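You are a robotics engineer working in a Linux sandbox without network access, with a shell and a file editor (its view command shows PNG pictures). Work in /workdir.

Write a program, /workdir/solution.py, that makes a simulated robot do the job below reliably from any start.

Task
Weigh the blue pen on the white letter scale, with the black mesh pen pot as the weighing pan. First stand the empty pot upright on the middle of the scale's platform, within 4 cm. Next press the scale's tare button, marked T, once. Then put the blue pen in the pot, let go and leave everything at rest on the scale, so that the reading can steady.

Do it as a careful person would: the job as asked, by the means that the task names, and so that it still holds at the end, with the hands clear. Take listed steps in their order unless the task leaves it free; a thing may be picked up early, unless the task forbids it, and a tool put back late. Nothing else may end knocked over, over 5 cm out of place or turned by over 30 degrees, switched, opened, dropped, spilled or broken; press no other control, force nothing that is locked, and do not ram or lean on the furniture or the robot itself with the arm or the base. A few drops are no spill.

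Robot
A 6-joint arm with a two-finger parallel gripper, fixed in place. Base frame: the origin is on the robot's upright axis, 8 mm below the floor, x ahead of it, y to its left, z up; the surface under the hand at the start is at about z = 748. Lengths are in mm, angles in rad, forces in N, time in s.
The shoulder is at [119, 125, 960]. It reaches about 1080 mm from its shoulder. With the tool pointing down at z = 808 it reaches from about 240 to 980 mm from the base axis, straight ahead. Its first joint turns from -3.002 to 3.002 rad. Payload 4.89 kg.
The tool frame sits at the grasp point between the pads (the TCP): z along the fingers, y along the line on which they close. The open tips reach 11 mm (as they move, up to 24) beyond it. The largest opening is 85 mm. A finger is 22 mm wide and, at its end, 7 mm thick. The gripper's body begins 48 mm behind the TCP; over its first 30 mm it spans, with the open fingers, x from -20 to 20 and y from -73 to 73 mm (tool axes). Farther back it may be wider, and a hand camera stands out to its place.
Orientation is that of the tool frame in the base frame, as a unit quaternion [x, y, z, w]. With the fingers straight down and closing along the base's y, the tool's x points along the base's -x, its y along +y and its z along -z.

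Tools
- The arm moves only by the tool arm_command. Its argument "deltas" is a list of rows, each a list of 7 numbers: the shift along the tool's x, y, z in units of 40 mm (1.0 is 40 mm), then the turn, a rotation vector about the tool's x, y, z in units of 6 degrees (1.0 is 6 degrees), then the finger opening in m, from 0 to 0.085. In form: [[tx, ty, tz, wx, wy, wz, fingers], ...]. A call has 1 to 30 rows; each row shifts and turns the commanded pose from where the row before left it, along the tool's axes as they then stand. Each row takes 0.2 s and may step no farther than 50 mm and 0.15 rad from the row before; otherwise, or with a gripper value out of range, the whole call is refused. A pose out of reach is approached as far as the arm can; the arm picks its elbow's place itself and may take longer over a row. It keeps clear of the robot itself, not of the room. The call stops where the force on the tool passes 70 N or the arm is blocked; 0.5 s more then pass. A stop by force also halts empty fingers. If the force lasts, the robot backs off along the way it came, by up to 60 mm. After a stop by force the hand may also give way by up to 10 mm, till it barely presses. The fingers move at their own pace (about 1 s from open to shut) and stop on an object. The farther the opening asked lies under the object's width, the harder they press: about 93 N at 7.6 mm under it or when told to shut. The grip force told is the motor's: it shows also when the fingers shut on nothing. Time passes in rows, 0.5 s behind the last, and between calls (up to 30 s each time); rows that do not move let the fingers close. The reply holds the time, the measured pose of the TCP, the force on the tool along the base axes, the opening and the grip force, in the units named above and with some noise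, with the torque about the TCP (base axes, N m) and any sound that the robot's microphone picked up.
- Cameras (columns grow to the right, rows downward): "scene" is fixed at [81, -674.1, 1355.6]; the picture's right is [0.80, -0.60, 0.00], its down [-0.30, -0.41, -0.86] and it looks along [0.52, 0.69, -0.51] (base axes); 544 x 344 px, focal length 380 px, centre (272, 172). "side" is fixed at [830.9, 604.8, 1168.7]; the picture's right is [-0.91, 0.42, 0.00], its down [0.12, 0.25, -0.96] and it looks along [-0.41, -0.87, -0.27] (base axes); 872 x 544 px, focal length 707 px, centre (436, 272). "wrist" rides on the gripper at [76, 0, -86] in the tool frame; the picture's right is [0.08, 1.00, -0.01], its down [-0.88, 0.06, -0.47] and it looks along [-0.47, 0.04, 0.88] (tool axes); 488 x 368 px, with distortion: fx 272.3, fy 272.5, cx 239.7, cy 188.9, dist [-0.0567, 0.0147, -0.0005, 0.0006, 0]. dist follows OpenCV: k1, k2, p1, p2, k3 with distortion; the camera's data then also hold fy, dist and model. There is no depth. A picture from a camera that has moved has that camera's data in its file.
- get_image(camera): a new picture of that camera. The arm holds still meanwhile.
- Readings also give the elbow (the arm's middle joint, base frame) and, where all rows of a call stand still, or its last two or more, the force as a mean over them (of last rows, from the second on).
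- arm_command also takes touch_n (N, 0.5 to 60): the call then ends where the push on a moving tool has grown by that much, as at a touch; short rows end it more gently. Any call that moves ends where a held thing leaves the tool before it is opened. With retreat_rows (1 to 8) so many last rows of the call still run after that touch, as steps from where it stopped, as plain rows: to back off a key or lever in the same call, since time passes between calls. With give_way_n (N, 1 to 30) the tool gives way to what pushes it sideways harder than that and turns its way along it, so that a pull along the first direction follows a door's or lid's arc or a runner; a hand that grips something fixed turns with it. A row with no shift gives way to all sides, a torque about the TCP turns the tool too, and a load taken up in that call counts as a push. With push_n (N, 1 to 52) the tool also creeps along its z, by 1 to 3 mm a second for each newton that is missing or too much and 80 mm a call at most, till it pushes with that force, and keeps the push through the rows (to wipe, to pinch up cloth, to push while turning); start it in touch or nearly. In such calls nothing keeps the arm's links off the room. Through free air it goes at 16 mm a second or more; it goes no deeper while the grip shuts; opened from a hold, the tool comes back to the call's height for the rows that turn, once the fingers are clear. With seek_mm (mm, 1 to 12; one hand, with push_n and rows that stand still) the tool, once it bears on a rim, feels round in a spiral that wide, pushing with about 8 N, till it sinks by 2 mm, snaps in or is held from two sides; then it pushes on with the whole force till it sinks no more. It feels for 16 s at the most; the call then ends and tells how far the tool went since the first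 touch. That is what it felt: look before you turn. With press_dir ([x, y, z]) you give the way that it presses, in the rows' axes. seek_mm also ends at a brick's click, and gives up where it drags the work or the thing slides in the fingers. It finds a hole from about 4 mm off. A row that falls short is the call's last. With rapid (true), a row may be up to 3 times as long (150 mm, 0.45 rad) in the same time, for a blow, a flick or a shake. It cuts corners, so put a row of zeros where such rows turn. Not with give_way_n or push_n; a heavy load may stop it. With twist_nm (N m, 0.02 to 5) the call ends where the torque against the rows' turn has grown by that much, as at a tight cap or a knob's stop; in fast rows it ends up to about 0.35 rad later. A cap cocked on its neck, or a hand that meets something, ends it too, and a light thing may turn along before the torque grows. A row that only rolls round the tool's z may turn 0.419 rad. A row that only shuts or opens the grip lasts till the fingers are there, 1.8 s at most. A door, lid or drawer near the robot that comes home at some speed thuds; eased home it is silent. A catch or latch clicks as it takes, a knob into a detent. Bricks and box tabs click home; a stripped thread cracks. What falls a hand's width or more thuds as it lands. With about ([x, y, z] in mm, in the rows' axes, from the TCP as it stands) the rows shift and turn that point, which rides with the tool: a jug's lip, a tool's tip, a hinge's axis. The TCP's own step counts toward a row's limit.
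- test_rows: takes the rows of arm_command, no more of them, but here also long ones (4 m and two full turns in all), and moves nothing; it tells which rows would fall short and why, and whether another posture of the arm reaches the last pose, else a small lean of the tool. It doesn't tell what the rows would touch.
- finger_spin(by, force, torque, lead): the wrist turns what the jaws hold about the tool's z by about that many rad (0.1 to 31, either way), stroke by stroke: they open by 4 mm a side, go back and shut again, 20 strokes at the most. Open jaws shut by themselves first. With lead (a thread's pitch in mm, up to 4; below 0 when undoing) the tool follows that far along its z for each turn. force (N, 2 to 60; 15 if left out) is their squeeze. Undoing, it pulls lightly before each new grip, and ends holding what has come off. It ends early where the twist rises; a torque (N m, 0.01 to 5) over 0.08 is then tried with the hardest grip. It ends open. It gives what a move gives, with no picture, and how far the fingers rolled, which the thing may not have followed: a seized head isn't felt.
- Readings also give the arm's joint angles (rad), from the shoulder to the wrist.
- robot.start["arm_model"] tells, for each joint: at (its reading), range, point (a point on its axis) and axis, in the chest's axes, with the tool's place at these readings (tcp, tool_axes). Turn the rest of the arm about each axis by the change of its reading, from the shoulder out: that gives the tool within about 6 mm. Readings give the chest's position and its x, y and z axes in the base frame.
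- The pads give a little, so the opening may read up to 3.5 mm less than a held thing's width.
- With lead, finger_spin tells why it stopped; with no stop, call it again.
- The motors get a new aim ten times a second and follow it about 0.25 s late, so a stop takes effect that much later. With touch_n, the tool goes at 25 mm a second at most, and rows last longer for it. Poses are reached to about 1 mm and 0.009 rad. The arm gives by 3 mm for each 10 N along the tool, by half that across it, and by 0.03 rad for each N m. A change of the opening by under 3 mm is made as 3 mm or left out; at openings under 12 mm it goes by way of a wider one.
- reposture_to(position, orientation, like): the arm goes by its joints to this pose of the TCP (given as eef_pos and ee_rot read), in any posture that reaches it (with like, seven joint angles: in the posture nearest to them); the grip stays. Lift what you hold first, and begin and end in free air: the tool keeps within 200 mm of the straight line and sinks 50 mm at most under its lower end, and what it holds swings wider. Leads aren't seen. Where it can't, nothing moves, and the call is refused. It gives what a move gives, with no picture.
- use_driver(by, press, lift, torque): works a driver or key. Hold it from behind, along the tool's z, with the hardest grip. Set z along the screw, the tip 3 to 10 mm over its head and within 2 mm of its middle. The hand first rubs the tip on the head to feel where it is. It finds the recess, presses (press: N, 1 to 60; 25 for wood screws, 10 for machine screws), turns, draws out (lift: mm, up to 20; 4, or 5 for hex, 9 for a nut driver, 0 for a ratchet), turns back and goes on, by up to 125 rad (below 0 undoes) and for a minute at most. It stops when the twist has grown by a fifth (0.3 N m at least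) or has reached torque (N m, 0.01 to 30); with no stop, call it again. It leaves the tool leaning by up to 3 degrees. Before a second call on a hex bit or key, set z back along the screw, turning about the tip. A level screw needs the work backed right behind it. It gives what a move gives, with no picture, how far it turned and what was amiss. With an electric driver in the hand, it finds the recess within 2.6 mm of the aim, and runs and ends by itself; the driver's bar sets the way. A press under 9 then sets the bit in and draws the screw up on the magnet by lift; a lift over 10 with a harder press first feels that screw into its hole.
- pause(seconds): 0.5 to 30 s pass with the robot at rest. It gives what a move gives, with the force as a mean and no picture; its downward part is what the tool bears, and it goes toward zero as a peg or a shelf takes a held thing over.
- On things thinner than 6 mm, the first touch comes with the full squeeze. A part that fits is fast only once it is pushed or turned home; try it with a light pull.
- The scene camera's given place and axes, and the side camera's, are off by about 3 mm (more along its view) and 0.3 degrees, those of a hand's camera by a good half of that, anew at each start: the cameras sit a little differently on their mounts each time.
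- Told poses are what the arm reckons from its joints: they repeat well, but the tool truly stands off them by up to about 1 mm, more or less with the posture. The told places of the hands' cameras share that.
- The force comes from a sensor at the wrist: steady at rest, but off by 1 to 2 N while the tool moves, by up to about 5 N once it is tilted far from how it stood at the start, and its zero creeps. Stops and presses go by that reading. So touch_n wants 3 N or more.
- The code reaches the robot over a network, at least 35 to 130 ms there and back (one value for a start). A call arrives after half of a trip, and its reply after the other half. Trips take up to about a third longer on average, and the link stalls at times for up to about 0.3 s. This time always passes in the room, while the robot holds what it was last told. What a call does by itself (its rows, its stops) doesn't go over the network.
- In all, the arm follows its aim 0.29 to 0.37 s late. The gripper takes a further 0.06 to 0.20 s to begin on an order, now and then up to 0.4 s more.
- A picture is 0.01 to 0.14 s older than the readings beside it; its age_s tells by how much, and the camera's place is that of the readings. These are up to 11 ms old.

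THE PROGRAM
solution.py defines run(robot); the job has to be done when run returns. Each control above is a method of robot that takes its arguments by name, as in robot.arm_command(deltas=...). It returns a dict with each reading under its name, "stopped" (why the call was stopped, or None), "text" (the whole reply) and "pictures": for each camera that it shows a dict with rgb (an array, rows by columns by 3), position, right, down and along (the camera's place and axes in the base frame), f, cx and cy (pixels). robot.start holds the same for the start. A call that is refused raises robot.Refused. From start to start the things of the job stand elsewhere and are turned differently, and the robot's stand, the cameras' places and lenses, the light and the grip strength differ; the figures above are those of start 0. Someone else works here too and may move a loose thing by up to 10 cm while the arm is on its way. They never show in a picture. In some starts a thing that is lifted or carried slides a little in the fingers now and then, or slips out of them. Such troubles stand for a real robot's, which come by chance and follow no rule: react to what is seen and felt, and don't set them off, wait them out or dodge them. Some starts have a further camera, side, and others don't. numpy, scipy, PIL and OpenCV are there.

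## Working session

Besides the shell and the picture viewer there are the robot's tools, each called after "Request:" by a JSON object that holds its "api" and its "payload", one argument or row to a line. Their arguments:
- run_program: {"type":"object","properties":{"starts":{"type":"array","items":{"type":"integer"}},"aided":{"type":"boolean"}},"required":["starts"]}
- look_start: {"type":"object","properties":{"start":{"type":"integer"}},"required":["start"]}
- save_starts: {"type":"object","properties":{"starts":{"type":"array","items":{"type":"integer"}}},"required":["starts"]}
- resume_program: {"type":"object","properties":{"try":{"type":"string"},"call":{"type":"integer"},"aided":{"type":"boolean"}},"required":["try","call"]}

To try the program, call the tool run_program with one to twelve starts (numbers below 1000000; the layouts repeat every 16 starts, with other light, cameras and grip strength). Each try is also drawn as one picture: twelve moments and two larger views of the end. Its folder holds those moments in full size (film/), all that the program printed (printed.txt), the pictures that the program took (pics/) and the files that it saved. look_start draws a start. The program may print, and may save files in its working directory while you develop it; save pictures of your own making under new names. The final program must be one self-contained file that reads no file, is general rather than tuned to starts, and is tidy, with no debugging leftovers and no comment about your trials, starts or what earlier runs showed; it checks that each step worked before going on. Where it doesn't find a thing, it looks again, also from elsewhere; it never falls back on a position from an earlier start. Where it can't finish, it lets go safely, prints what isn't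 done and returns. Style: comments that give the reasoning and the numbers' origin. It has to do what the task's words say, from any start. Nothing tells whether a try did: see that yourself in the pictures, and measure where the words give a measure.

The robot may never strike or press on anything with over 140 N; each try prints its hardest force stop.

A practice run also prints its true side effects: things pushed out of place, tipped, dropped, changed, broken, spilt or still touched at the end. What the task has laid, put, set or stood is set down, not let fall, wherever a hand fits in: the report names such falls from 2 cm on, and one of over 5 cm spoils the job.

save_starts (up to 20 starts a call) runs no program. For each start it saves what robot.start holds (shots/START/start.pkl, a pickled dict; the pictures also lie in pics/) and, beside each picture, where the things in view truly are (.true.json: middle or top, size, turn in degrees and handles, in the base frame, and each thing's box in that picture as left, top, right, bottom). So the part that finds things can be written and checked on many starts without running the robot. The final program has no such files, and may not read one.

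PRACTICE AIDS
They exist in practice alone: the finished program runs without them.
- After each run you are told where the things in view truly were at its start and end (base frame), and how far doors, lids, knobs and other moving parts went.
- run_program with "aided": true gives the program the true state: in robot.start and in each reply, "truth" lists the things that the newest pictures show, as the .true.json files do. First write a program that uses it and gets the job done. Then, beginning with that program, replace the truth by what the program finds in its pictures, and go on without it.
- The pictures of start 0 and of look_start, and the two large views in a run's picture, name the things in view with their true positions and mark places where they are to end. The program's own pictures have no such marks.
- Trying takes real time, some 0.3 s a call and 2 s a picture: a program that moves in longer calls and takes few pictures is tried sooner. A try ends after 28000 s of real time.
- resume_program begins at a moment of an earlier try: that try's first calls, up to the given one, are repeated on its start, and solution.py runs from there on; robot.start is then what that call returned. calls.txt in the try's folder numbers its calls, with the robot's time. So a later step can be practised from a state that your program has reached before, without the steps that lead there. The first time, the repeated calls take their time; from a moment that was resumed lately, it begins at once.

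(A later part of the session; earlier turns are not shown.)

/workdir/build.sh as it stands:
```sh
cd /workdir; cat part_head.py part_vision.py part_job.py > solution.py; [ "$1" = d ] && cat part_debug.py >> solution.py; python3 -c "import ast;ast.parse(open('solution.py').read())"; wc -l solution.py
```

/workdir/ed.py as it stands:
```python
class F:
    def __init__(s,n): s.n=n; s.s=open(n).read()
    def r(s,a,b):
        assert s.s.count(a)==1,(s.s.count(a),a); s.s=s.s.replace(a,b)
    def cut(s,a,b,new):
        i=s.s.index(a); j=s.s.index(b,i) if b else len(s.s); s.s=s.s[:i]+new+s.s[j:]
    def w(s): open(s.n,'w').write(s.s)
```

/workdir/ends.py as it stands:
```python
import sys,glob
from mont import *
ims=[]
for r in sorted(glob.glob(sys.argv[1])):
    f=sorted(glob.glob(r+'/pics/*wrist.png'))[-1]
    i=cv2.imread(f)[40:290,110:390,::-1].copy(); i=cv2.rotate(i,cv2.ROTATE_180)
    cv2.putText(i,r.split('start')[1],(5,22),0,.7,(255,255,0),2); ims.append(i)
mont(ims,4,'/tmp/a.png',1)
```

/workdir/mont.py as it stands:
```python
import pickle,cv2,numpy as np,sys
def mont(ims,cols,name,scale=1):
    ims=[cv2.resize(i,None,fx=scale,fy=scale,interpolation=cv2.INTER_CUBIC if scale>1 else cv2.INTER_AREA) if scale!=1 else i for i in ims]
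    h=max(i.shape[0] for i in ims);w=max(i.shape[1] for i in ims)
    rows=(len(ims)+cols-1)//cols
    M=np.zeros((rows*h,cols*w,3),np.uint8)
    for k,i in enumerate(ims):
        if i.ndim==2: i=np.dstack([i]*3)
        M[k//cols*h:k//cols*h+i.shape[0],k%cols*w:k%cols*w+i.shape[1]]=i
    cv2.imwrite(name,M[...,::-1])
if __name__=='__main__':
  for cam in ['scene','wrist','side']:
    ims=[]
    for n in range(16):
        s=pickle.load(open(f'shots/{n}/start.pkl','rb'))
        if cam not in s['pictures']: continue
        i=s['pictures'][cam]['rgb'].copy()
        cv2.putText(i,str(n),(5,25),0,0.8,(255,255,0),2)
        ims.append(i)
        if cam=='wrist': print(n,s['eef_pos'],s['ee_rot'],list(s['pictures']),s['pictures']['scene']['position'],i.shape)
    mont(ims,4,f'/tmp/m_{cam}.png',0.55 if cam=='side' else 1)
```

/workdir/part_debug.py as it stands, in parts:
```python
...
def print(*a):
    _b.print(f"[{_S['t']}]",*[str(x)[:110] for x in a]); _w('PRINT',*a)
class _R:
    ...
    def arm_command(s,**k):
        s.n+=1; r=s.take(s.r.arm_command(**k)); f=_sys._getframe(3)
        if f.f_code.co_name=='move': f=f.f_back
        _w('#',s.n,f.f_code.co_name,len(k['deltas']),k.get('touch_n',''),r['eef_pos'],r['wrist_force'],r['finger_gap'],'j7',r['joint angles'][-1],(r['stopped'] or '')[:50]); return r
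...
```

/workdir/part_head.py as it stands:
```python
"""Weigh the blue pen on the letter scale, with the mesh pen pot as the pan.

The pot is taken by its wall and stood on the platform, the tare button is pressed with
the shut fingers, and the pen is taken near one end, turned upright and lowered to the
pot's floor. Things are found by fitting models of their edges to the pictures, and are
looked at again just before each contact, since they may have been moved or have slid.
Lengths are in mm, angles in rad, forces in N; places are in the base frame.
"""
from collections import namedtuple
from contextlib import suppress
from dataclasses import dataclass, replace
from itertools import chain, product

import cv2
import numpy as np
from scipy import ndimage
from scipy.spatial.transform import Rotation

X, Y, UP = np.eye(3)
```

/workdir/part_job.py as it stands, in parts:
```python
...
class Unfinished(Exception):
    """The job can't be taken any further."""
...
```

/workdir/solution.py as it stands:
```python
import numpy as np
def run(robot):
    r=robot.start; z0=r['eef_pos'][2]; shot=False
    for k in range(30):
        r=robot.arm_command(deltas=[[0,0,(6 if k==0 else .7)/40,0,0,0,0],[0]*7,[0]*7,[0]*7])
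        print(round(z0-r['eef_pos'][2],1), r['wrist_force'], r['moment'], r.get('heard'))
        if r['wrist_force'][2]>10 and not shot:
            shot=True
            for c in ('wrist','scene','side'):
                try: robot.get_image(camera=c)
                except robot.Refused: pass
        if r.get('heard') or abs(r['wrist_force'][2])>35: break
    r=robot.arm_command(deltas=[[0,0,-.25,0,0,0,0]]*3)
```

View /tmp/a.png

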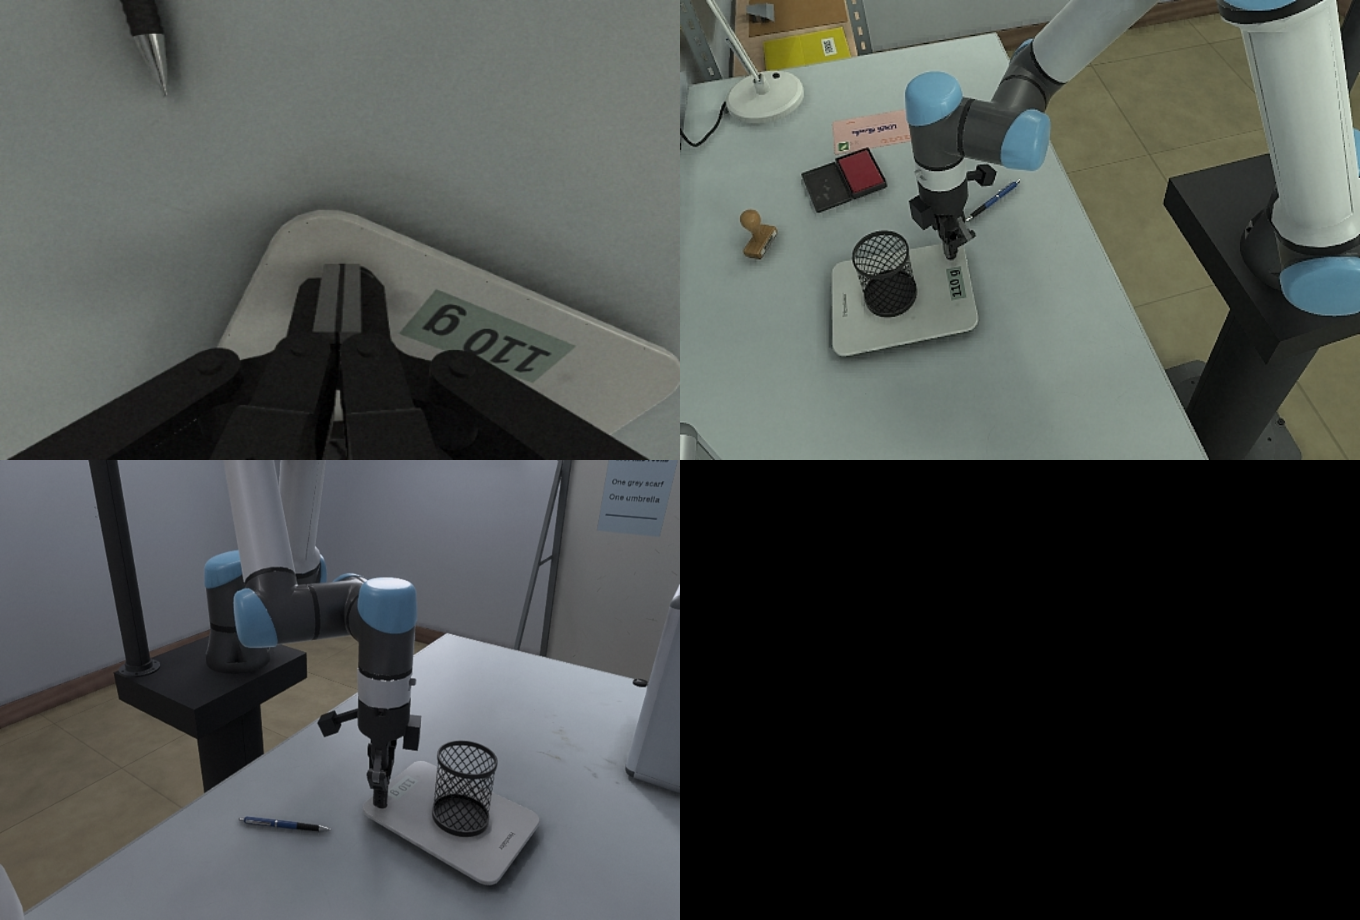

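```bash
cd /workdir && python - <<'E'
from ed import F
f=F('part_job.py')
f.r('''                return
        raise Unfinished("the tare button did not respond")''','''                return
            print(f"Setback: a push of {force} N did not work the tare button.")
        raise Unfinished("the tare button did not respond")''')
f.r('''        for force in (10, 25, 50):
''','''        for force in (10, 25, 50):  # a light key takes about 2 N, and a stiff one up to 49
''')
f.w()
E
grep -n "10, 25, 50" -A16 part_job.py
cat part_head.py part_vision.py part_job.py > solution.py; cat >> solution.py <<'E'

def run(robot):
    r=robot.start
    d=8+9+.3*50; n=21
    r=robot.arm_command(deltas=[[0,0,d/n/40,0,0,0,0]]*n+[[0,0,-.25,0,0,0,0]]*3,touch_n=50,retreat_rows=3)
    print(r['text'])
E
for r in runs/0*/; do if [ -f $r/trace.txt ]; then if grep -q "left the tool" $r/printed.txt; then echo $r $(grep -c "left the tool" $r/printed.txt); fi; fi; done | tr '\n' ' '; head -30 runs/025_start29/trace.txt | cut -c1-200
```

```text
569:        for force in (10, 25, 50):  # a light key takes about 2 N, and a stiff one up to 49
570-            place = self.persist(self.reach_button, self.stand_pot)
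571-            # The button travels 2 mm, the arm yields 0.3 mm a newton, and 7 mm are to spare.
572-            clicked = arm.press(place - (9 + 0.3 * force) * UP, force)
573-            for _ in range(3):  # the display takes a moment to steady
574-                arm.wait(2)
575-                after = self.persist(self.read_display)
576-                # One digit is left, or at least one has gone: both to within half a digit.
577-                if after and (after < 36 or before and after < before - 5):
578-                    return
579-            if clicked:
580-                print("No zero can be made out on the display; only the click confirms the tare.")
581-                return
582-            print(f"Setback: a push of {force} N did not work the tare button.")
583-        raise Unfinished("the tare button did not respond")
584-
585-    # ---- step 3: the pen
runs/006_start0/ 1 runs/006_start5/ 2 runs/007_start5/ 2 runs/009_start16/ 1 runs/009_start18/ 1 runs/009_start20/ 1 runs/009_start25/ 2 runs/009_start26/ 1 runs/012_start1/ 1 runs/012_start4/ 1 runs/012_start9/ 1 runs/015_start28/ 1 runs/015_start33/ 1 runs/016_start101/ 1 runs/016_start105/ 1 runs/016_start106/ 2 runs/019_start117/ 2 runs/020_start125/ 1 runs/020_start130/ 1 runs/020_start131/ 1 runs/021_start135/ 1 runs/025_start150/ 1 runs/025_start30/ 1 [1.1] pic 0 wrist look_around
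[3.8] # 3 travel 4  [527.2, -191.2, 1010.2] [0.6, 0.3, 0.0] 85.1 j7 -0.304 
[4.9] pic 1 wrist triangulate
[7.6] # 6 travel 4  [581.6, -127.9, 984.8] [0.2, -0.1, -0.1] 85.1 j7 -0.157 
[8.7] pic 2 wrist triangulate
[11.5] # 9 travel 5  [539.3, -254.0, 984.6] [0.2, -0.1, -0.2] 85.1 j7 -0.408 
[12.6] pic 3 wrist triangulate
[12.6] TRI scale [-1.4 -0.1  0.7] [-1.  -0.6  0.9]
[15.1] pic 4 wrist look_around
[20.6] # 14 travel 10  [513.0, -4.3, 887.4] [0.3, -0.6, -0.3] 85.1 j7 -0.22 
[21.6] pic 5 wrist measure_pot
[23.1] # 17 travel 3  [507.4, -84.6, 886.0] [0.1, 0.4, -0.3] 85.1 j7 -0.396 
[24.2] pic 6 wrist measure_pot
[24.2] POT [ 0.3 -1.2  0.7] tilt 0.0 0 [-1.5 -1.3]
[29.2] # 20 close_in 1  [507.7, -84.0, 886.3] [0.2, 0.3, -0.5] 39.9 j7 -0.394 
[33.6] # 21 travel 18  [514.7, -46.4, 887.1] [-0.4, -0.1, -0.3] 39.9 j7 1.255 
[37.4] # 22 close_in 8 6 [515.0, -45.9, 810.5] [0.0, -0.1, 0.2] 39.9 j7 1.255 
[38.5] pic 7 wrist close_in
[39.7] # 25 close_in 1  [514.5, -45.4, 810.4] [-0.1, -0.1, 0.4] 39.9 j7 1.265 
[39.7] HOVER pot [ 0.2 -0.2  0.7] tilt 0.0 0 [-1.5 -1.3] 
[42.9] # 26 pick_pot 12 5 [514.5, -45.2, 755.0] [0.1, -0.4, -0.1] 39.9 j7 1.265 
[44.0] pic 8 wrist take
[46.1] # 29 take 1  [514.4, -45.3, 755.0] [0.2, -0.6, 0.2] 5.6 j7 1.267 
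[48.8] # 31 lift_pot 4  [514.4, -45.1, 790.5] [0.1, -0.4, -1.3] 5.6 j7 1.267 
[49.9] pic 9 wrist check_hold
[49.9] HOLD pot [0.4 0.1 0.5] tilt 0.5 0 [-1.5 -1.3] [0.49 0.34 0.57] [-0.6 -0.4 -6.7]
[49.9] pic 10 scene seen_from_afar
[53.3] # 35 set_pot_down 7  [570.4, -139.5, 791.6] [-0.2, 0.3, -1.3] 5.6 j7 1.141 
[54.4] pic 11 wrist check_hold
[54.4] HOLD pot [ 0.4 -0.1  0.7] tilt 0.5 0 [-1.5 -1.3] [0.55 0.41 0.54] [-0.4 -0.7 -6.5]
```

Request:
{"api": "resume_program", "payload": {
  "try": "026_start3008",
  "call": 90
}}

```text
start 3008: the program ran to its end; ended at 139 s after 1 calls; force stops 0; side effects: the hand isn't clear of scale tare; picture: runs/036_start3008/film.png
truly, at the start (base frame, mm): pen pot middle [625.0, 88.0, 799.0], turned -83.0 degrees; letter scale pan top [696.0, -148.0, 767.0], turned -95.0 degrees; letter scale tare button middle [585.0, -195.0, 768.0], slid to -0.0 (shut 0.0, open 2.0); pen middle [480.0, -307.0, 753.0], turned 27.0 degrees; letter scale middle [678.0, -147.0, 758.0], turned -95.0 degrees; black key middle [873.0, 187.0, 895.0], turned -1.0 degrees; letterbox door middle [882.0, 247.0, 890.0], turned to 0.0 degrees (shut 0.0, open 112.0); letterbox middle [928.0, 247.0, 899.0], turned -91.0 degrees
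truly, at the end (base frame, mm): pen pot middle [696.0, -149.0, 817.0], turned -82.0 degrees; letter scale pan top [696.0, -148.0, 767.0], turned -95.0 degrees; letter scale tare button middle [585.0, -195.0, 768.0], slid to -0.0 (shut 0.0, open 2.0); pen middle [480.0, -307.0, 753.0], turned 27.0 degrees; letter scale middle [678.0, -147.0, 758.0], turned -95.0 degrees; ink pad middle [741.0, -447.0, 756.0], turned -79.0 degrees; rubber stamp middle [899.0, -337.0, 788.0], turned -120.0 degrees; pink envelope middle [665.0, -578.0, 749.0], turned -3.0 degrees
truly, parts that move: letter scale tare button slides from 0 (shut) to 2 (open) mm: -0 at the start, -0 to -0 on the way, -0 at the end; letterbox door turns from 0 (shut) to 112 (open) degrees: 0 at the start, 0 to 0 on the way, 0 at the end
t: 138.8
eef_pos: [583.8, -197.9, 800.4]
ee_rot: [-0.199, 0.98, -0.002, 0.002]
wrist_force: [-0.8, -0.3, 0.2]
moment: [0.07, -0.13, 0.0]
finger_gap: 0.0
gripper_force: 70.6
joint angles: [-0.602, 0.461, 0.0, 1.977, 2.443, 1.571, -1.005]
elbow: [219.9, -101.0, 1341.0]
joints allow a turn about the tool's z of: [4.014, -1.92]
chest position: [-0.2, -0.3, 960.1]
chest axes: [[1.0, 0.0, 0.0], [0.0, 1.0, 0.0], [0.0, 0.0, 1.0]]
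heard: click
```

```bash
cd /workdir && sh build.sh && awk 'length>100{print FNR": "length}' solution.py; diff solution_v27.py solution.py; md5sum solution.py
```

```text
1188 solution.py
1018c1018
<         for force in (10, 25, 50):
---
>         for force in (10, 25, 50):  # a light key takes about 2 N, and a stiff one up to 49
1030a1031
>             print(f"Setback: a push of {force} N did not work the tare button.")
5e7d0db791b25b089be2428549fb6ca1  solution.py
```

Request:
{"api": "run_program", "payload": {
  "starts": [4000,4001,4002,4003,4004,4005,4006,4007]
}}

```text
start 4000: the program ran to its end; ended at 231 s after 141 calls; force stops 0; side effects: none; picture: runs/037_start4000/film.png
truly, at the start (base frame, mm): pen pot middle [625.0, 88.0, 799.0], turned -83.0 degrees; letter scale pan top [696.0, -148.0, 767.0], turned -95.0 degrees; letter scale tare button middle [585.0, -195.0, 768.0], slid to -0.0 (shut 0.0, open 2.0); pen middle [480.0, -307.0, 753.0], turned 27.0 degrees
truly, at the end (base frame, mm): pen pot middle [694.0, -147.0, 817.0], turned -81.0 degrees; letter scale pan top [696.0, -148.0, 767.0], turned -95.0 degrees; letter scale tare button middle [585.0, -195.0, 768.0], slid to -0.0 (shut 0.0, open 2.0); pen middle [700.0, -150.0, 832.0], turned -11.0 degrees; letter scale middle [678.0, -147.0, 758.0], turned -95.0 degrees
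truly, parts that move: letter scale tare button slides from 0 (shut) to 2 (open) mm: -0 at the start, -0 to -0 on the way, -0 at the end; letterbox door turns from 0 (shut) to 112 (open) degrees: 0 at the start, 0 to 0 on the way, 0 at the end
Done: the pen rests in the pot on the tared scale.

start 4001: the program ran to its end; ended at 223 s after 142 calls; force stops 0; side effects: none; picture: runs/037_start4001/film.png
truly, at the start (base frame, mm): pen pot middle [514.0, 254.0, 750.0], turned -1.0 degrees; letter scale pan top [624.0, 0.0, 720.0], turned -64.0 degrees; letter scale tare button middle [557.0, -92.0, 721.0], slid to -0.0 (shut 0.0, open 2.0); pen middle [496.0, -194.0, 708.0], turned -87.0 degrees; letter scale middle [609.0, -7.0, 712.0], turned -64.0 degrees; pencil middle [503.0, -320.0, 707.0], turned -34.0 degrees
truly, at the end (base frame, mm): pen pot middle [620.0, -2.0, 768.0], turned 6.0 degrees; letter scale pan top [624.0, 0.0, 720.0], turned -64.0 degrees; letter scale tare button middle [557.0, -92.0, 721.0], slid to -0.0 (shut 0.0, open 2.0); pen middle [625.0, -3.0, 781.0], turned 7.0 degrees; letter scale middle [609.0, -7.0, 712.0], turned -64.0 degrees; black key middle [804.0, 237.0, 841.0], turned 6.0 degrees; pencil middle [503.0, -320.0, 707.0], turned -34.0 degrees
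truly, parts that move: letter scale tare button slides from 0 (shut) to 2 (open) mm: -0 at the start, -0 to -0 on the way, -0 at the end; letterbox door turns from 0 (shut) to 112 (open) degrees: 0 at the start, 0 to 0 on the way, 0 at the end; top drawer slides from 0 (shut) to 369 (open) mm: 0 at the start, 0 to 0 on the way, 0 at the end; letterbox lock turns from 0 (shut) to 90 (open) degrees: 0 at the start, 0 to 0 on the way, 0 at the end
Done: the pen rests in the pot on the tared scale.

start 4002: the program ran to its end; ended at 230 s after 143 calls; force stops 0; side effects: none; picture: runs/037_start4002/film.png
truly, at the start (base frame, mm): pen pot middle [662.0, 101.0, 788.0], turned -36.0 degrees; letter scale pan top [679.0, -192.0, 757.0], turned -78.0 degrees; letter scale tare button middle [586.0, -269.0, 758.0], slid to -0.0 (shut 0.0, open 2.0); pen middle [543.0, -418.0, 743.0], turned 87.0 degrees; pencil middle [414.0, -462.0, 742.0], turned -75.0 degrees
truly, at the end (base frame, mm): pen pot middle [681.0, -190.0, 807.0], turned -38.0 degrees; letter scale pan top [679.0, -192.0, 757.0], turned -78.0 degrees; letter scale tare button middle [586.0, -269.0, 758.0], slid to -0.0 (shut 0.0, open 2.0); pen middle [686.0, -188.0, 821.0], turned 169.0 degrees; letter scale middle [661.0, -196.0, 747.0], turned -78.0 degrees
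truly, parts that move: letter scale tare button slides from 0 (shut) to 2 (open) mm: -0 at the start, -0 to -0 on the way, -0 at the end; letterbox door turns from 0 (shut) to 112 (open) degrees: 0 at the start, 0 to 0 on the way, 0 at the end; top drawer slides from 0 (shut) to 389 (open) mm: 0 at the start, 0 to 0 on the way, 0 at the end; middle drawer slides from 0 (shut) to 389 (open) mm: 0 at the start, 0 to 0 on the way, 0 at the end
Done: the pen rests in the pot on the tared scale.

start 4003: the program ran to its end; ended at 371 s after 213 calls; force stops 0; side effects: none; picture: runs/037_start4003/film.png
truly, at the start (base frame, mm): pen pot middle [600.0, 55.0, 739.0], turned 65.0 degrees; letter scale pan top [681.0, -219.0, 709.0], turned -103.0 degrees; letter scale tare button middle [571.0, -249.0, 710.0], slid to -0.0 (shut 0.0, open 2.0); pen middle [507.0, -346.0, 696.0], turned 22.0 degrees; black key middle [890.0, 54.0, 830.0], turned -7.0 degrees; letterbox door middle [905.0, 110.0, 825.0], turned to 0.0 degrees (shut 0.0, open 112.0); letter scale middle [664.0, -216.0, 700.0], turned -103.0 degrees
truly, at the end (base frame, mm): pen pot middle [681.0, -217.0, 756.0], turned 68.0 degrees; letter scale pan top [681.0, -219.0, 709.0], turned -103.0 degrees; letter scale tare button middle [571.0, -249.0, 710.0], slid to -0.0 (shut 0.0, open 2.0); pen middle [685.0, -220.0, 770.0], turned 174.0 degrees; letter scale middle [664.0, -216.0, 700.0], turned -103.0 degrees
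truly, parts that move: letter scale tare button slides from 0 (shut) to 2 (open) mm: -0 at the start, -0 to -0 on the way, -0 at the end; letterbox door turns from 0 (shut) to 112 (open) degrees: 0 at the start, 0 to 0 on the way, 0 at the end; letterbox lock turns from 0 (shut) to 90 (open) degrees: 0 at the start, 0 to 0 on the way, 0 at the end; desk lamp switch slides from 0 (shut) to 2 (open) mm: -0 at the start, -0 to -0 on the way, -0 at the end
Setback: a move was stopped in row 24: the held thing left the tool.
Setback: a move was stopped in row 4: the held thing left the tool.
Setback: the pen has slipped out of the fingers.
Done: the pen rests in the pot on the tared scale.

start 4004: the program ran to its end; ended at 216 s after 136 calls; force stops 0; side effects: none; picture: runs/037_start4004/film.png
truly, at the start (base frame, mm): pen pot middle [549.0, 82.0, 733.0], turned 97.0 degrees; letter scale pan top [624.0, -97.0, 703.0], turned -85.0 degrees; letter scale tare button middle [530.0, -159.0, 704.0], slid to -0.0 (shut 0.0, open 2.0); pen middle [519.0, -279.0, 690.0], turned 42.0 degrees; ink pad middle [676.0, -379.0, 693.0], turned -117.0 degrees; letter scale middle [607.0, -98.0, 694.0], turned -85.0 degrees; pencil middle [406.0, -431.0, 689.0], turned -115.0 degrees; rubber stamp middle [886.0, -339.0, 723.0], turned -138.0 degrees; pink envelope middle [639.0, -574.0, 686.0], turned -1.0 degrees
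truly, at the end (base frame, mm): pen pot middle [622.0, -98.0, 750.0], turned 100.0 degrees; letter scale pan top [624.0, -97.0, 703.0], turned -85.0 degrees; letter scale tare button middle [530.0, -159.0, 704.0], slid to -0.0 (shut 0.0, open 2.0); pen middle [638.0, -101.0, 769.0], turned 167.0 degrees; letter scale middle [607.0, -98.0, 694.0], turned -85.0 degrees; black key middle [814.0, 143.0, 822.0], turned 1.0 degrees
truly, parts that move: letter scale tare button slides from 0 (shut) to 2 (open) mm: -0 at the start, -0 to -0 on the way, -0 at the end; letterbox lock turns from 0 (shut) to 90 (open) degrees: 0 at the start, 0 to 0 on the way, 0 at the end; letterbox door turns from 0 (shut) to 112 (open) degrees: 0 at the start, 0 to 0 on the way, 0 at the end; top drawer slides from 0 (shut) to 364 (open) mm: 0 at the start, 0 to 0 on the way, 0 at the end; middle drawer slides from 0 (shut) to 364 (open) mm: 0 at the start, 0 to 0 on the way, 0 at the end
Done: the pen rests in the pot on the tared scale.

start 4005: the program ran to its end; ended at 238 s after 142 calls; force stops 0; side effects: none; picture: runs/037_start4005/film.png
truly, at the start (base frame, mm): pen pot middle [608.0, -9.0, 795.0], turned 132.0 degrees; letter scale pan top [647.0, -257.0, 763.0], turned -81.0 degrees; letter scale tare button middle [550.0, -330.0, 764.0], slid to -0.0 (shut 0.0, open 2.0); pen middle [471.0, -584.0, 749.0], turned -98.0 degrees
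truly, at the end (base frame, mm): pen pot middle [644.0, -258.0, 814.0], turned 132.0 degrees; letter scale tare button middle [550.0, -330.0, 764.0], slid to -0.0 (shut 0.0, open 2.0); pen middle [650.0, -249.0, 828.0], turned 177.0 degrees; letter scale middle [629.0, -260.0, 754.0], turned -81.0 degrees
truly, parts that move: letter scale tare button slides from 0 (shut) to 2 (open) mm: -0 at the start, -0 to -0 on the way, -0 at the end; letterbox lock turns from 0 (shut) to 90 (open) degrees: 0 at the start, 0 to 0 on the way, 0 at the end; letterbox door turns from 0 (shut) to 112 (open) degrees: 0 at the start, 0 to 0 on the way, 0 at the end; top drawer slides from 0 (shut) to 394 (open) mm: 0 at the start, 0 to 0 on the way, 0 at the end; middle drawer slides from 0 (shut) to 394 (open) mm: 0 at the start, 0 to 0 on the way, 0 at the end; desk lamp switch slides from 0 (shut) to 2 (open) mm: -0 at the start, -0 to -0 on the way, -0 at the end
Done: the pen rests in the pot on the tared scale.

start 4006: the program ran to its end; ended at 247 s after 161 calls; force stops 0; side effects: none; picture: runs/037_start4006/film.png
truly, at the start (base frame, mm): pen pot middle [512.0, 207.0, 793.0], turned 90.0 degrees; letter scale pan top [642.0, -2.0, 761.0], turned -105.0 degrees; letter scale tare button middle [523.0, -28.0, 762.0], slid to -0.0 (shut 0.0, open 2.0); pen middle [472.0, -203.0, 748.0], turned -78.0 degrees
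truly, at the end (base frame, mm): pen pot middle [641.0, 0.0, 812.0], turned 88.0 degrees; letter scale pan top [642.0, -2.0, 761.0], turned -105.0 degrees; letter scale tare button middle [523.0, -28.0, 762.0], slid to -0.0 (shut 0.0, open 2.0); pen middle [648.0, -3.0, 826.0], turned -1.0 degrees; letter scale middle [624.0, 3.0, 752.0], turned -105.0 degrees; pencil middle [414.0, -301.0, 746.0], turned -105.0 degrees
truly, parts that move: letter scale tare button slides from 0 (shut) to 2 (open) mm: -0 at the start, -0 to -0 on the way, -0 at the end; letterbox door turns from 0 (shut) to 112 (open) degrees: 0 at the start, 0 to 0 on the way, 0 at the end; letterbox lock turns from 0 (shut) to 90 (open) degrees: 0 at the start, 0 to 0 on the way, 0 at the end
Setback: the pot is no longer where it was.
Done: the pen rests in the pot on the tared scale.

start 4007: the program ran to its end; ended at 218 s after 142 calls; force stops 0; side effects: none; picture: runs/037_start4007/film.png
truly, at the start (base frame, mm): pen pot middle [638.0, 84.0, 718.0], turned 14.0 degrees; letter scale pan top [770.0, -208.0, 690.0], turned -109.0 degrees; letter scale tare button middle [661.0, -225.0, 691.0], slid to -0.0 (shut 0.0, open 2.0); pen middle [536.0, -326.0, 678.0], turned 118.0 degrees; letter scale middle [754.0, -203.0, 681.0], turned -109.0 degrees; pencil middle [614.0, -461.0, 676.0], turned -96.0 degrees; ink pad middle [760.0, -472.0, 680.0], turned -104.0 degrees
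truly, at the end (base frame, mm): pen pot middle [770.0, -208.0, 735.0], turned 13.0 degrees; letter scale pan top [770.0, -208.0, 690.0], turned -109.0 degrees; letter scale tare button middle [661.0, -225.0, 691.0], slid to -0.0 (shut 0.0, open 2.0); pen middle [775.0, -208.0, 747.0], turned 163.0 degrees; letter scale middle [754.0, -203.0, 681.0], turned -109.0 degrees
truly, parts that move: letter scale tare button slides from 0 (shut) to 2 (open) mm: -0 at the start, -0 to -0 on the way, -0 at the end; letterbox door turns from 0 (shut) to 112 (open) degrees: 0 at the start, 0 to 0 on the way, 0 at the end; letterbox lock turns from 0 (shut) to 90 (open) degrees: 0 at the start, 0 to 0 on the way, 0 at the end
Done: the pen rests in the pot on the tared scale.
```

Request:
{"api": "run_program", "payload": {
  "starts": [4008,4009,4010,4011,4012,4013,4014,4015]
}}

```text
start 4008: the program ran to its end; ended at 242 s after 154 calls; force stops 0; side effects: none; picture: runs/038_start4008/film.png
truly, at the start (base frame, mm): pen pot middle [545.0, 60.0, 747.0], turned 81.0 degrees; letter scale pan top [659.0, -185.0, 717.0], turned -92.0 degrees; letter scale tare button middle [556.0, -234.0, 718.0], slid to -0.0 (shut 0.0, open 2.0); pen middle [522.0, -374.0, 704.0], turned 113.0 degrees; letter scale middle [642.0, -185.0, 708.0], turned -92.0 degrees
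truly, at the end (base frame, mm): pen pot middle [657.0, -185.0, 764.0], turned 82.0 degrees; letter scale pan top [659.0, -185.0, 717.0], turned -92.0 degrees; letter scale tare button middle [556.0, -234.0, 718.0], slid to -0.0 (shut 0.0, open 2.0); pen middle [663.0, -181.0, 777.0], turned 171.0 degrees; letter scale middle [642.0, -185.0, 708.0], turned -92.0 degrees; ink pad middle [694.0, -369.0, 707.0], turned -105.0 degrees
truly, parts that move: letter scale tare button slides from 0 (shut) to 2 (open) mm: -0 at the start, -0 to -0 on the way, -0 at the end; letterbox door turns from 0 (shut) to 112 (open) degrees: 0 at the start, 0 to 0 on the way, 0 at the end
Setback: the pot is no longer where it was.
Done: the pen rests in the pot on the tared scale.

start 4009: the program ran to its end; ended at 397 s after 227 calls; force stops 0; side effects: none; picture: runs/038_start4009/film.png
truly, at the start (base frame, mm): pen pot middle [630.0, -17.0, 744.0], turned 136.0 degrees; letter scale pan top [674.0, -209.0, 714.0], turned -91.0 degrees; letter scale tare button middle [573.0, -261.0, 715.0], slid to -0.0 (shut 0.0, open 2.0); pen middle [550.0, -488.0, 702.0], turned -89.0 degrees; letter scale middle [657.0, -209.0, 705.0], turned -91.0 degrees
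truly, at the end (base frame, mm): pen pot middle [672.0, -207.0, 761.0], turned 140.0 degrees; letter scale pan top [674.0, -209.0, 714.0], turned -91.0 degrees; letter scale tare button middle [573.0, -261.0, 715.0], slid to -0.0 (shut 0.0, open 2.0); pen middle [677.0, -209.0, 774.0], turned 162.0 degrees; letter scale middle [657.0, -209.0, 705.0], turned -91.0 degrees
truly, parts that move: letter scale tare button slides from 0 (shut) to 2 (open) mm: -0 at the start, -0 to -0 on the way, -0 at the end; letterbox door turns from 0 (shut) to 112 (open) degrees: 0 at the start, 0 to 0 on the way, 0 at the end; top drawer slides from 0 (shut) to 365 (open) mm: 0 at the start, 0 to 0 on the way, 0 at the end; middle drawer slides from 0 (shut) to 365 (open) mm: 0 at the start, 0 to 0 on the way, 0 at the end; desk lamp switch slides from 0 (shut) to 2 (open) mm: -0 at the start, -0 to -0 on the way, -0 at the end
Setback: the pot is no longer where it was.
Setback: a move was stopped in row 5: the held thing left the tool.
Setback: a move was stopped in row 6: the held thing left the tool.
Done: the pen rests in the pot on the tared scale.

start 4010: the program ran to its end; ended at 222 s after 141 calls; force stops 0; side effects: none; picture: runs/038_start4010/film.png
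truly, at the start (base frame, mm): pen pot middle [614.0, 18.0, 787.0], turned -178.0 degrees; letter scale pan top [707.0, -270.0, 755.0], turned -108.0 degrees; letter scale tare button middle [587.0, -290.0, 756.0], slid to -0.0 (shut 0.0, open 2.0); pen middle [553.0, -445.0, 741.0], turned 71.0 degrees; letter scale middle [689.0, -265.0, 746.0], turned -108.0 degrees
truly, at the end (base frame, mm): pen pot middle [701.0, -270.0, 806.0], turned -176.0 degrees; letter scale pan top [707.0, -270.0, 755.0], turned -108.0 degrees; letter scale tare button middle [587.0, -290.0, 756.0], slid to -0.0 (shut 0.0, open 2.0); pen middle [706.0, -271.0, 819.0], turned 156.0 degrees; letter scale middle [689.0, -265.0, 746.0], turned -108.0 degrees
truly, parts that move: letter scale tare button slides from 0 (shut) to 2 (open) mm: -0 at the start, -0 to -0 on the way, -0 at the end; letterbox door turns from 0 (shut) to 112 (open) degrees: 0 at the start, 0 to 0 on the way, 0 at the end; top drawer slides from 0 (shut) to 393 (open) mm: 0 at the start, 0 to 0 on the way, 0 at the end; middle drawer slides from 0 (shut) to 393 (open) mm: -0 at the start, -0 to -0 on the way, -0 at the end
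Done: the pen rests in the pot on the tared scale.

start 4011: the program ran to its end; ended at 230 s after 144 calls; force stops 0; side effects: none; picture: runs/038_start4011/film.png
truly, at the start (base frame, mm): pen pot middle [511.0, -36.0, 718.0], turned -146.0 degrees; letter scale pan top [713.0, -151.0, 689.0], turned -83.0 degrees; letter scale tare button middle [622.0, -214.0, 690.0], slid to -0.0 (shut 0.0, open 2.0); pen middle [435.0, -275.0, 677.0], turned 112.0 degrees; pencil middle [535.0, -429.0, 676.0], turned -70.0 degrees
truly, at the end (base frame, mm): pen pot middle [711.0, -150.0, 735.0], turned -151.0 degrees; letter scale tare button middle [622.0, -214.0, 690.0], slid to -0.0 (shut 0.0, open 2.0); pen middle [717.0, -146.0, 748.0], turned 171.0 degrees; letter scale middle [696.0, -153.0, 681.0], turned -83.0 degrees
truly, parts that move: letter scale tare button slides from 0 (shut) to 2 (open) mm: -0 at the start, -0 to -0 on the way, -0 at the end; letterbox door turns from 0 (shut) to 112 (open) degrees: 0 at the start, 0 to 0 on the way, 0 at the end; letterbox lock turns from 0 (shut) to 90 (open) degrees: 0 at the start, 0 to 0 on the way, 0 at the end; top drawer slides from 0 (shut) to 357 (open) mm: 0 at the start, 0 to 0 on the way, 0 at the end; middle drawer slides from 0 (shut) to 357 (open) mm: 0 at the start, 0 to 0 on the way, 0 at the end
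Done: the pen rests in the pot on the tared scale.

start 4012: the program ran to its end; ended at 225 s after 140 calls; force stops 0; side effects: none; picture: runs/038_start4012/film.png
truly, at the start (base frame, mm): pen pot middle [693.0, 177.0, 747.0], turned -81.0 degrees; letter scale pan top [693.0, -154.0, 716.0], turned -95.0 degrees; letter scale tare button middle [587.0, -199.0, 717.0], slid to -0.0 (shut 0.0, open 2.0); pen middle [495.0, -249.0, 704.0], turned 87.0 degrees; black key middle [919.0, 113.0, 838.0], turned -6.0 degrees; letterbox door middle [933.0, 170.0, 833.0], turned to 0.0 degrees (shut 0.0, open 112.0)
truly, at the end (base frame, mm): pen pot middle [692.0, -153.0, 764.0], turned -84.0 degrees; letter scale pan top [693.0, -154.0, 716.0], turned -95.0 degrees; letter scale tare button middle [587.0, -199.0, 717.0], slid to -0.0 (shut 0.0, open 2.0); pen middle [697.0, -154.0, 777.0], turned 166.0 degrees; letter scale middle [675.0, -153.0, 708.0], turned -95.0 degrees
truly, parts that move: letter scale tare button slides from 0 (shut) to 2 (open) mm: -0 at the start, -0 to -0 on the way, -0 at the end; letterbox door turns from 0 (shut) to 112 (open) degrees: 0 at the start, 0 to 0 on the way, 0 at the end; letterbox lock turns from 0 (shut) to 90 (open) degrees: 0 at the start, 0 to 0 on the way, 0 at the end; top drawer slides from 0 (shut) to 371 (open) mm: 0 at the start, 0 to 0 on the way, 0 at the end
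Done: the pen rests in the pot on the tared scale.

start 4013: the program ran to its end; ended at 401 s after 235 calls; force stops 0; side effects: none; picture: runs/038_start4013/film.png
truly, at the start (base frame, mm): pen pot middle [549.0, -48.0, 717.0], turned 178.0 degrees; letter scale pan top [652.0, -221.0, 688.0], turned -79.0 degrees; letter scale tare button middle [568.0, -289.0, 689.0], slid to -0.0 (shut 0.0, open 2.0); pen middle [498.0, -384.0, 676.0], turned -148.0 degrees; letter scale middle [636.0, -224.0, 680.0], turned -79.0 degrees; black key middle [800.0, 198.0, 803.0], turned 5.0 degrees; letterbox lock middle [815.0, 192.0, 803.0], turned to 0.0 degrees (shut 0.0, open 90.0); letterbox door middle [802.0, 252.0, 798.0], turned to 0.0 degrees (shut 0.0, open 112.0); letterbox middle [843.0, 256.0, 806.0], turned -85.0 degrees
truly, at the end (base frame, mm): pen pot middle [650.0, -219.0, 733.0], turned -102.0 degrees; letter scale pan top [652.0, -221.0, 688.0], turned -79.0 degrees; letter scale tare button middle [568.0, -289.0, 689.0], slid to -0.0 (shut 0.0, open 2.0); pen middle [656.0, -219.0, 746.0], turned -17.0 degrees; letter scale middle [636.0, -224.0, 680.0], turned -79.0 degrees
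truly, parts that move: letter scale tare button slides from 0 (shut) to 2 (open) mm: -0 at the start, -0 to -0 on the way, -0 at the end; letterbox lock turns from 0 (shut) to 90 (open) degrees: 0 at the start, 0 to 0 on the way, 0 at the end; letterbox door turns from 0 (shut) to 112 (open) degrees: 0 at the start, 0 to 0 on the way, 0 at the end; top drawer slides from 0 (shut) to 350 (open) mm: 0 at the start, 0 to 0 on the way, 0 at the end; middle drawer slides from 0 (shut) to 350 (open) mm: 0 at the start, 0 to 0 on the way, 0 at the end; desk lamp switch slides from 0 (shut) to 2 (open) mm: -0 at the start, -0 to -0 on the way, -0 at the end
Setback: a move was stopped in row 7: the held thing left the tool.
Setback: a move was stopped in row 11: the held thing left the tool.
Setback: a move was stopped in row 17: the held thing left the tool.
Done: the pen rests in the pot on the tared scale.

start 4014: the program ran to its end; ended at 236 s after 153 calls; force stops 0; side effects: none; picture: runs/038_start4014/film.png
truly, at the start (base frame, mm): pen pot middle [603.0, 80.0, 722.0], turned -10.0 degrees; letter scale pan top [678.0, -130.0, 693.0], turned -83.0 degrees; letter scale tare button middle [588.0, -193.0, 694.0], slid to -0.0 (shut 0.0, open 2.0); pen middle [566.0, -353.0, 680.0], turned 144.0 degrees
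truly, at the end (base frame, mm): pen pot middle [678.0, -129.0, 738.0], turned -6.0 degrees; letter scale pan top [678.0, -130.0, 693.0], turned -83.0 degrees; letter scale tare button middle [588.0, -193.0, 694.0], slid to -0.0 (shut 0.0, open 2.0); pen middle [696.0, -130.0, 757.0], turned 174.0 degrees; letter scale middle [662.0, -132.0, 684.0], turned -83.0 degrees
truly, parts that move: letter scale tare button slides from 0 (shut) to 2 (open) mm: -0 at the start, -0 to -0 on the way, -0 at the end; letterbox lock turns from 0 (shut) to 90 (open) degrees: 0 at the start, 0 to 0 on the way, 0 at the end; letterbox door turns from 0 (shut) to 112 (open) degrees: 0 at the start, 0 to 0 on the way, 0 at the end
Setback: the pot is no longer where it was.
Done: the pen rests in the pot on the tared scale.

start 4015: the program ran to its end; ended at 211 s after 137 calls; force stops 0; side effects: none; picture: runs/038_start4015/film.png
truly, at the start (base frame, mm): pen pot middle [713.0, 10.0, 716.0], turned 135.0 degrees; letter scale pan top [785.0, -203.0, 687.0], turned -107.0 degrees; letter scale tare button middle [678.0, -224.0, 688.0], slid to -0.0 (shut 0.0, open 2.0); pen middle [639.0, -325.0, 675.0], turned -30.0 degrees; black key middle [873.0, 129.0, 803.0], turned 0.0 degrees; letterbox lock middle [888.0, 122.0, 804.0], turned to 0.0 degrees (shut 0.0, open 90.0); letterbox door middle [881.0, 184.0, 799.0], turned to 0.0 degrees (shut 0.0, open 112.0); letterbox middle [922.0, 184.0, 807.0], turned -90.0 degrees; letter scale middle [769.0, -199.0, 679.0], turned -107.0 degrees; brown envelope middle [929.0, 177.0, 775.0], turned -180.0 degrees
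truly, at the end (base frame, mm): pen pot middle [783.0, -201.0, 733.0], turned 135.0 degrees; letter scale pan top [785.0, -203.0, 687.0], turned -107.0 degrees; letter scale tare button middle [678.0, -224.0, 688.0], slid to -0.0 (shut 0.0, open 2.0); pen middle [789.0, -195.0, 746.0], turned 1.0 degrees; letter scale middle [769.0, -199.0, 679.0], turned -107.0 degrees
truly, parts that move: letter scale tare button slides from 0 (shut) to 2 (open) mm: -0 at the start, -0 to -0 on the way, -0 at the end; letterbox lock turns from 0 (shut) to 90 (open) degrees: 0 at the start, 0 to 0 on the way, 0 at the end; letterbox door turns from 0 (shut) to 112 (open) degrees: 0 at the start, 0 to 0 on the way, 0 at the end
Done: the pen rests in the pot on the tared scale.
```

```bash
cd /workdir && python ends.py 'runs/03[78]_*' && md5sum solution.py runs/038_start4013/solution.py; python - <<'E'
import glob
for r in sorted(glob.glob('runs/03[78]_*')):
    L=[l.split() for l in open(r+'/calls.txt')]
    print(r[-4:],[float(L[i][1]) for i in range(1,len(L)) if L[i][3]=='pause' and L[i-1][3].startswith('arm') and 2.4<float(L[i][1])-float(L[i-1][1])<3.0],end='; ')
E
```

```text
5e7d0db791b25b089be2428549fb6ca1  solution.py
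5e7d0db791b25b089be2428549fb6ca1  runs/038_start4013/solution.py
4000 [119.0]; 4001 [113.6]; 4002 [118.9]; 4003 [118.2]; 4004 [105.8]; 4005 [120.3]; 4006 [145.4]; 4007 [112.8]; 4008 [136.6]; 4009 [134.4]; 4010 [113.5]; 4011 [120.3]; 4012 [115.8]; 4013 [151.3]; 4014 [133.8]; 4015 [108.8]; 
```

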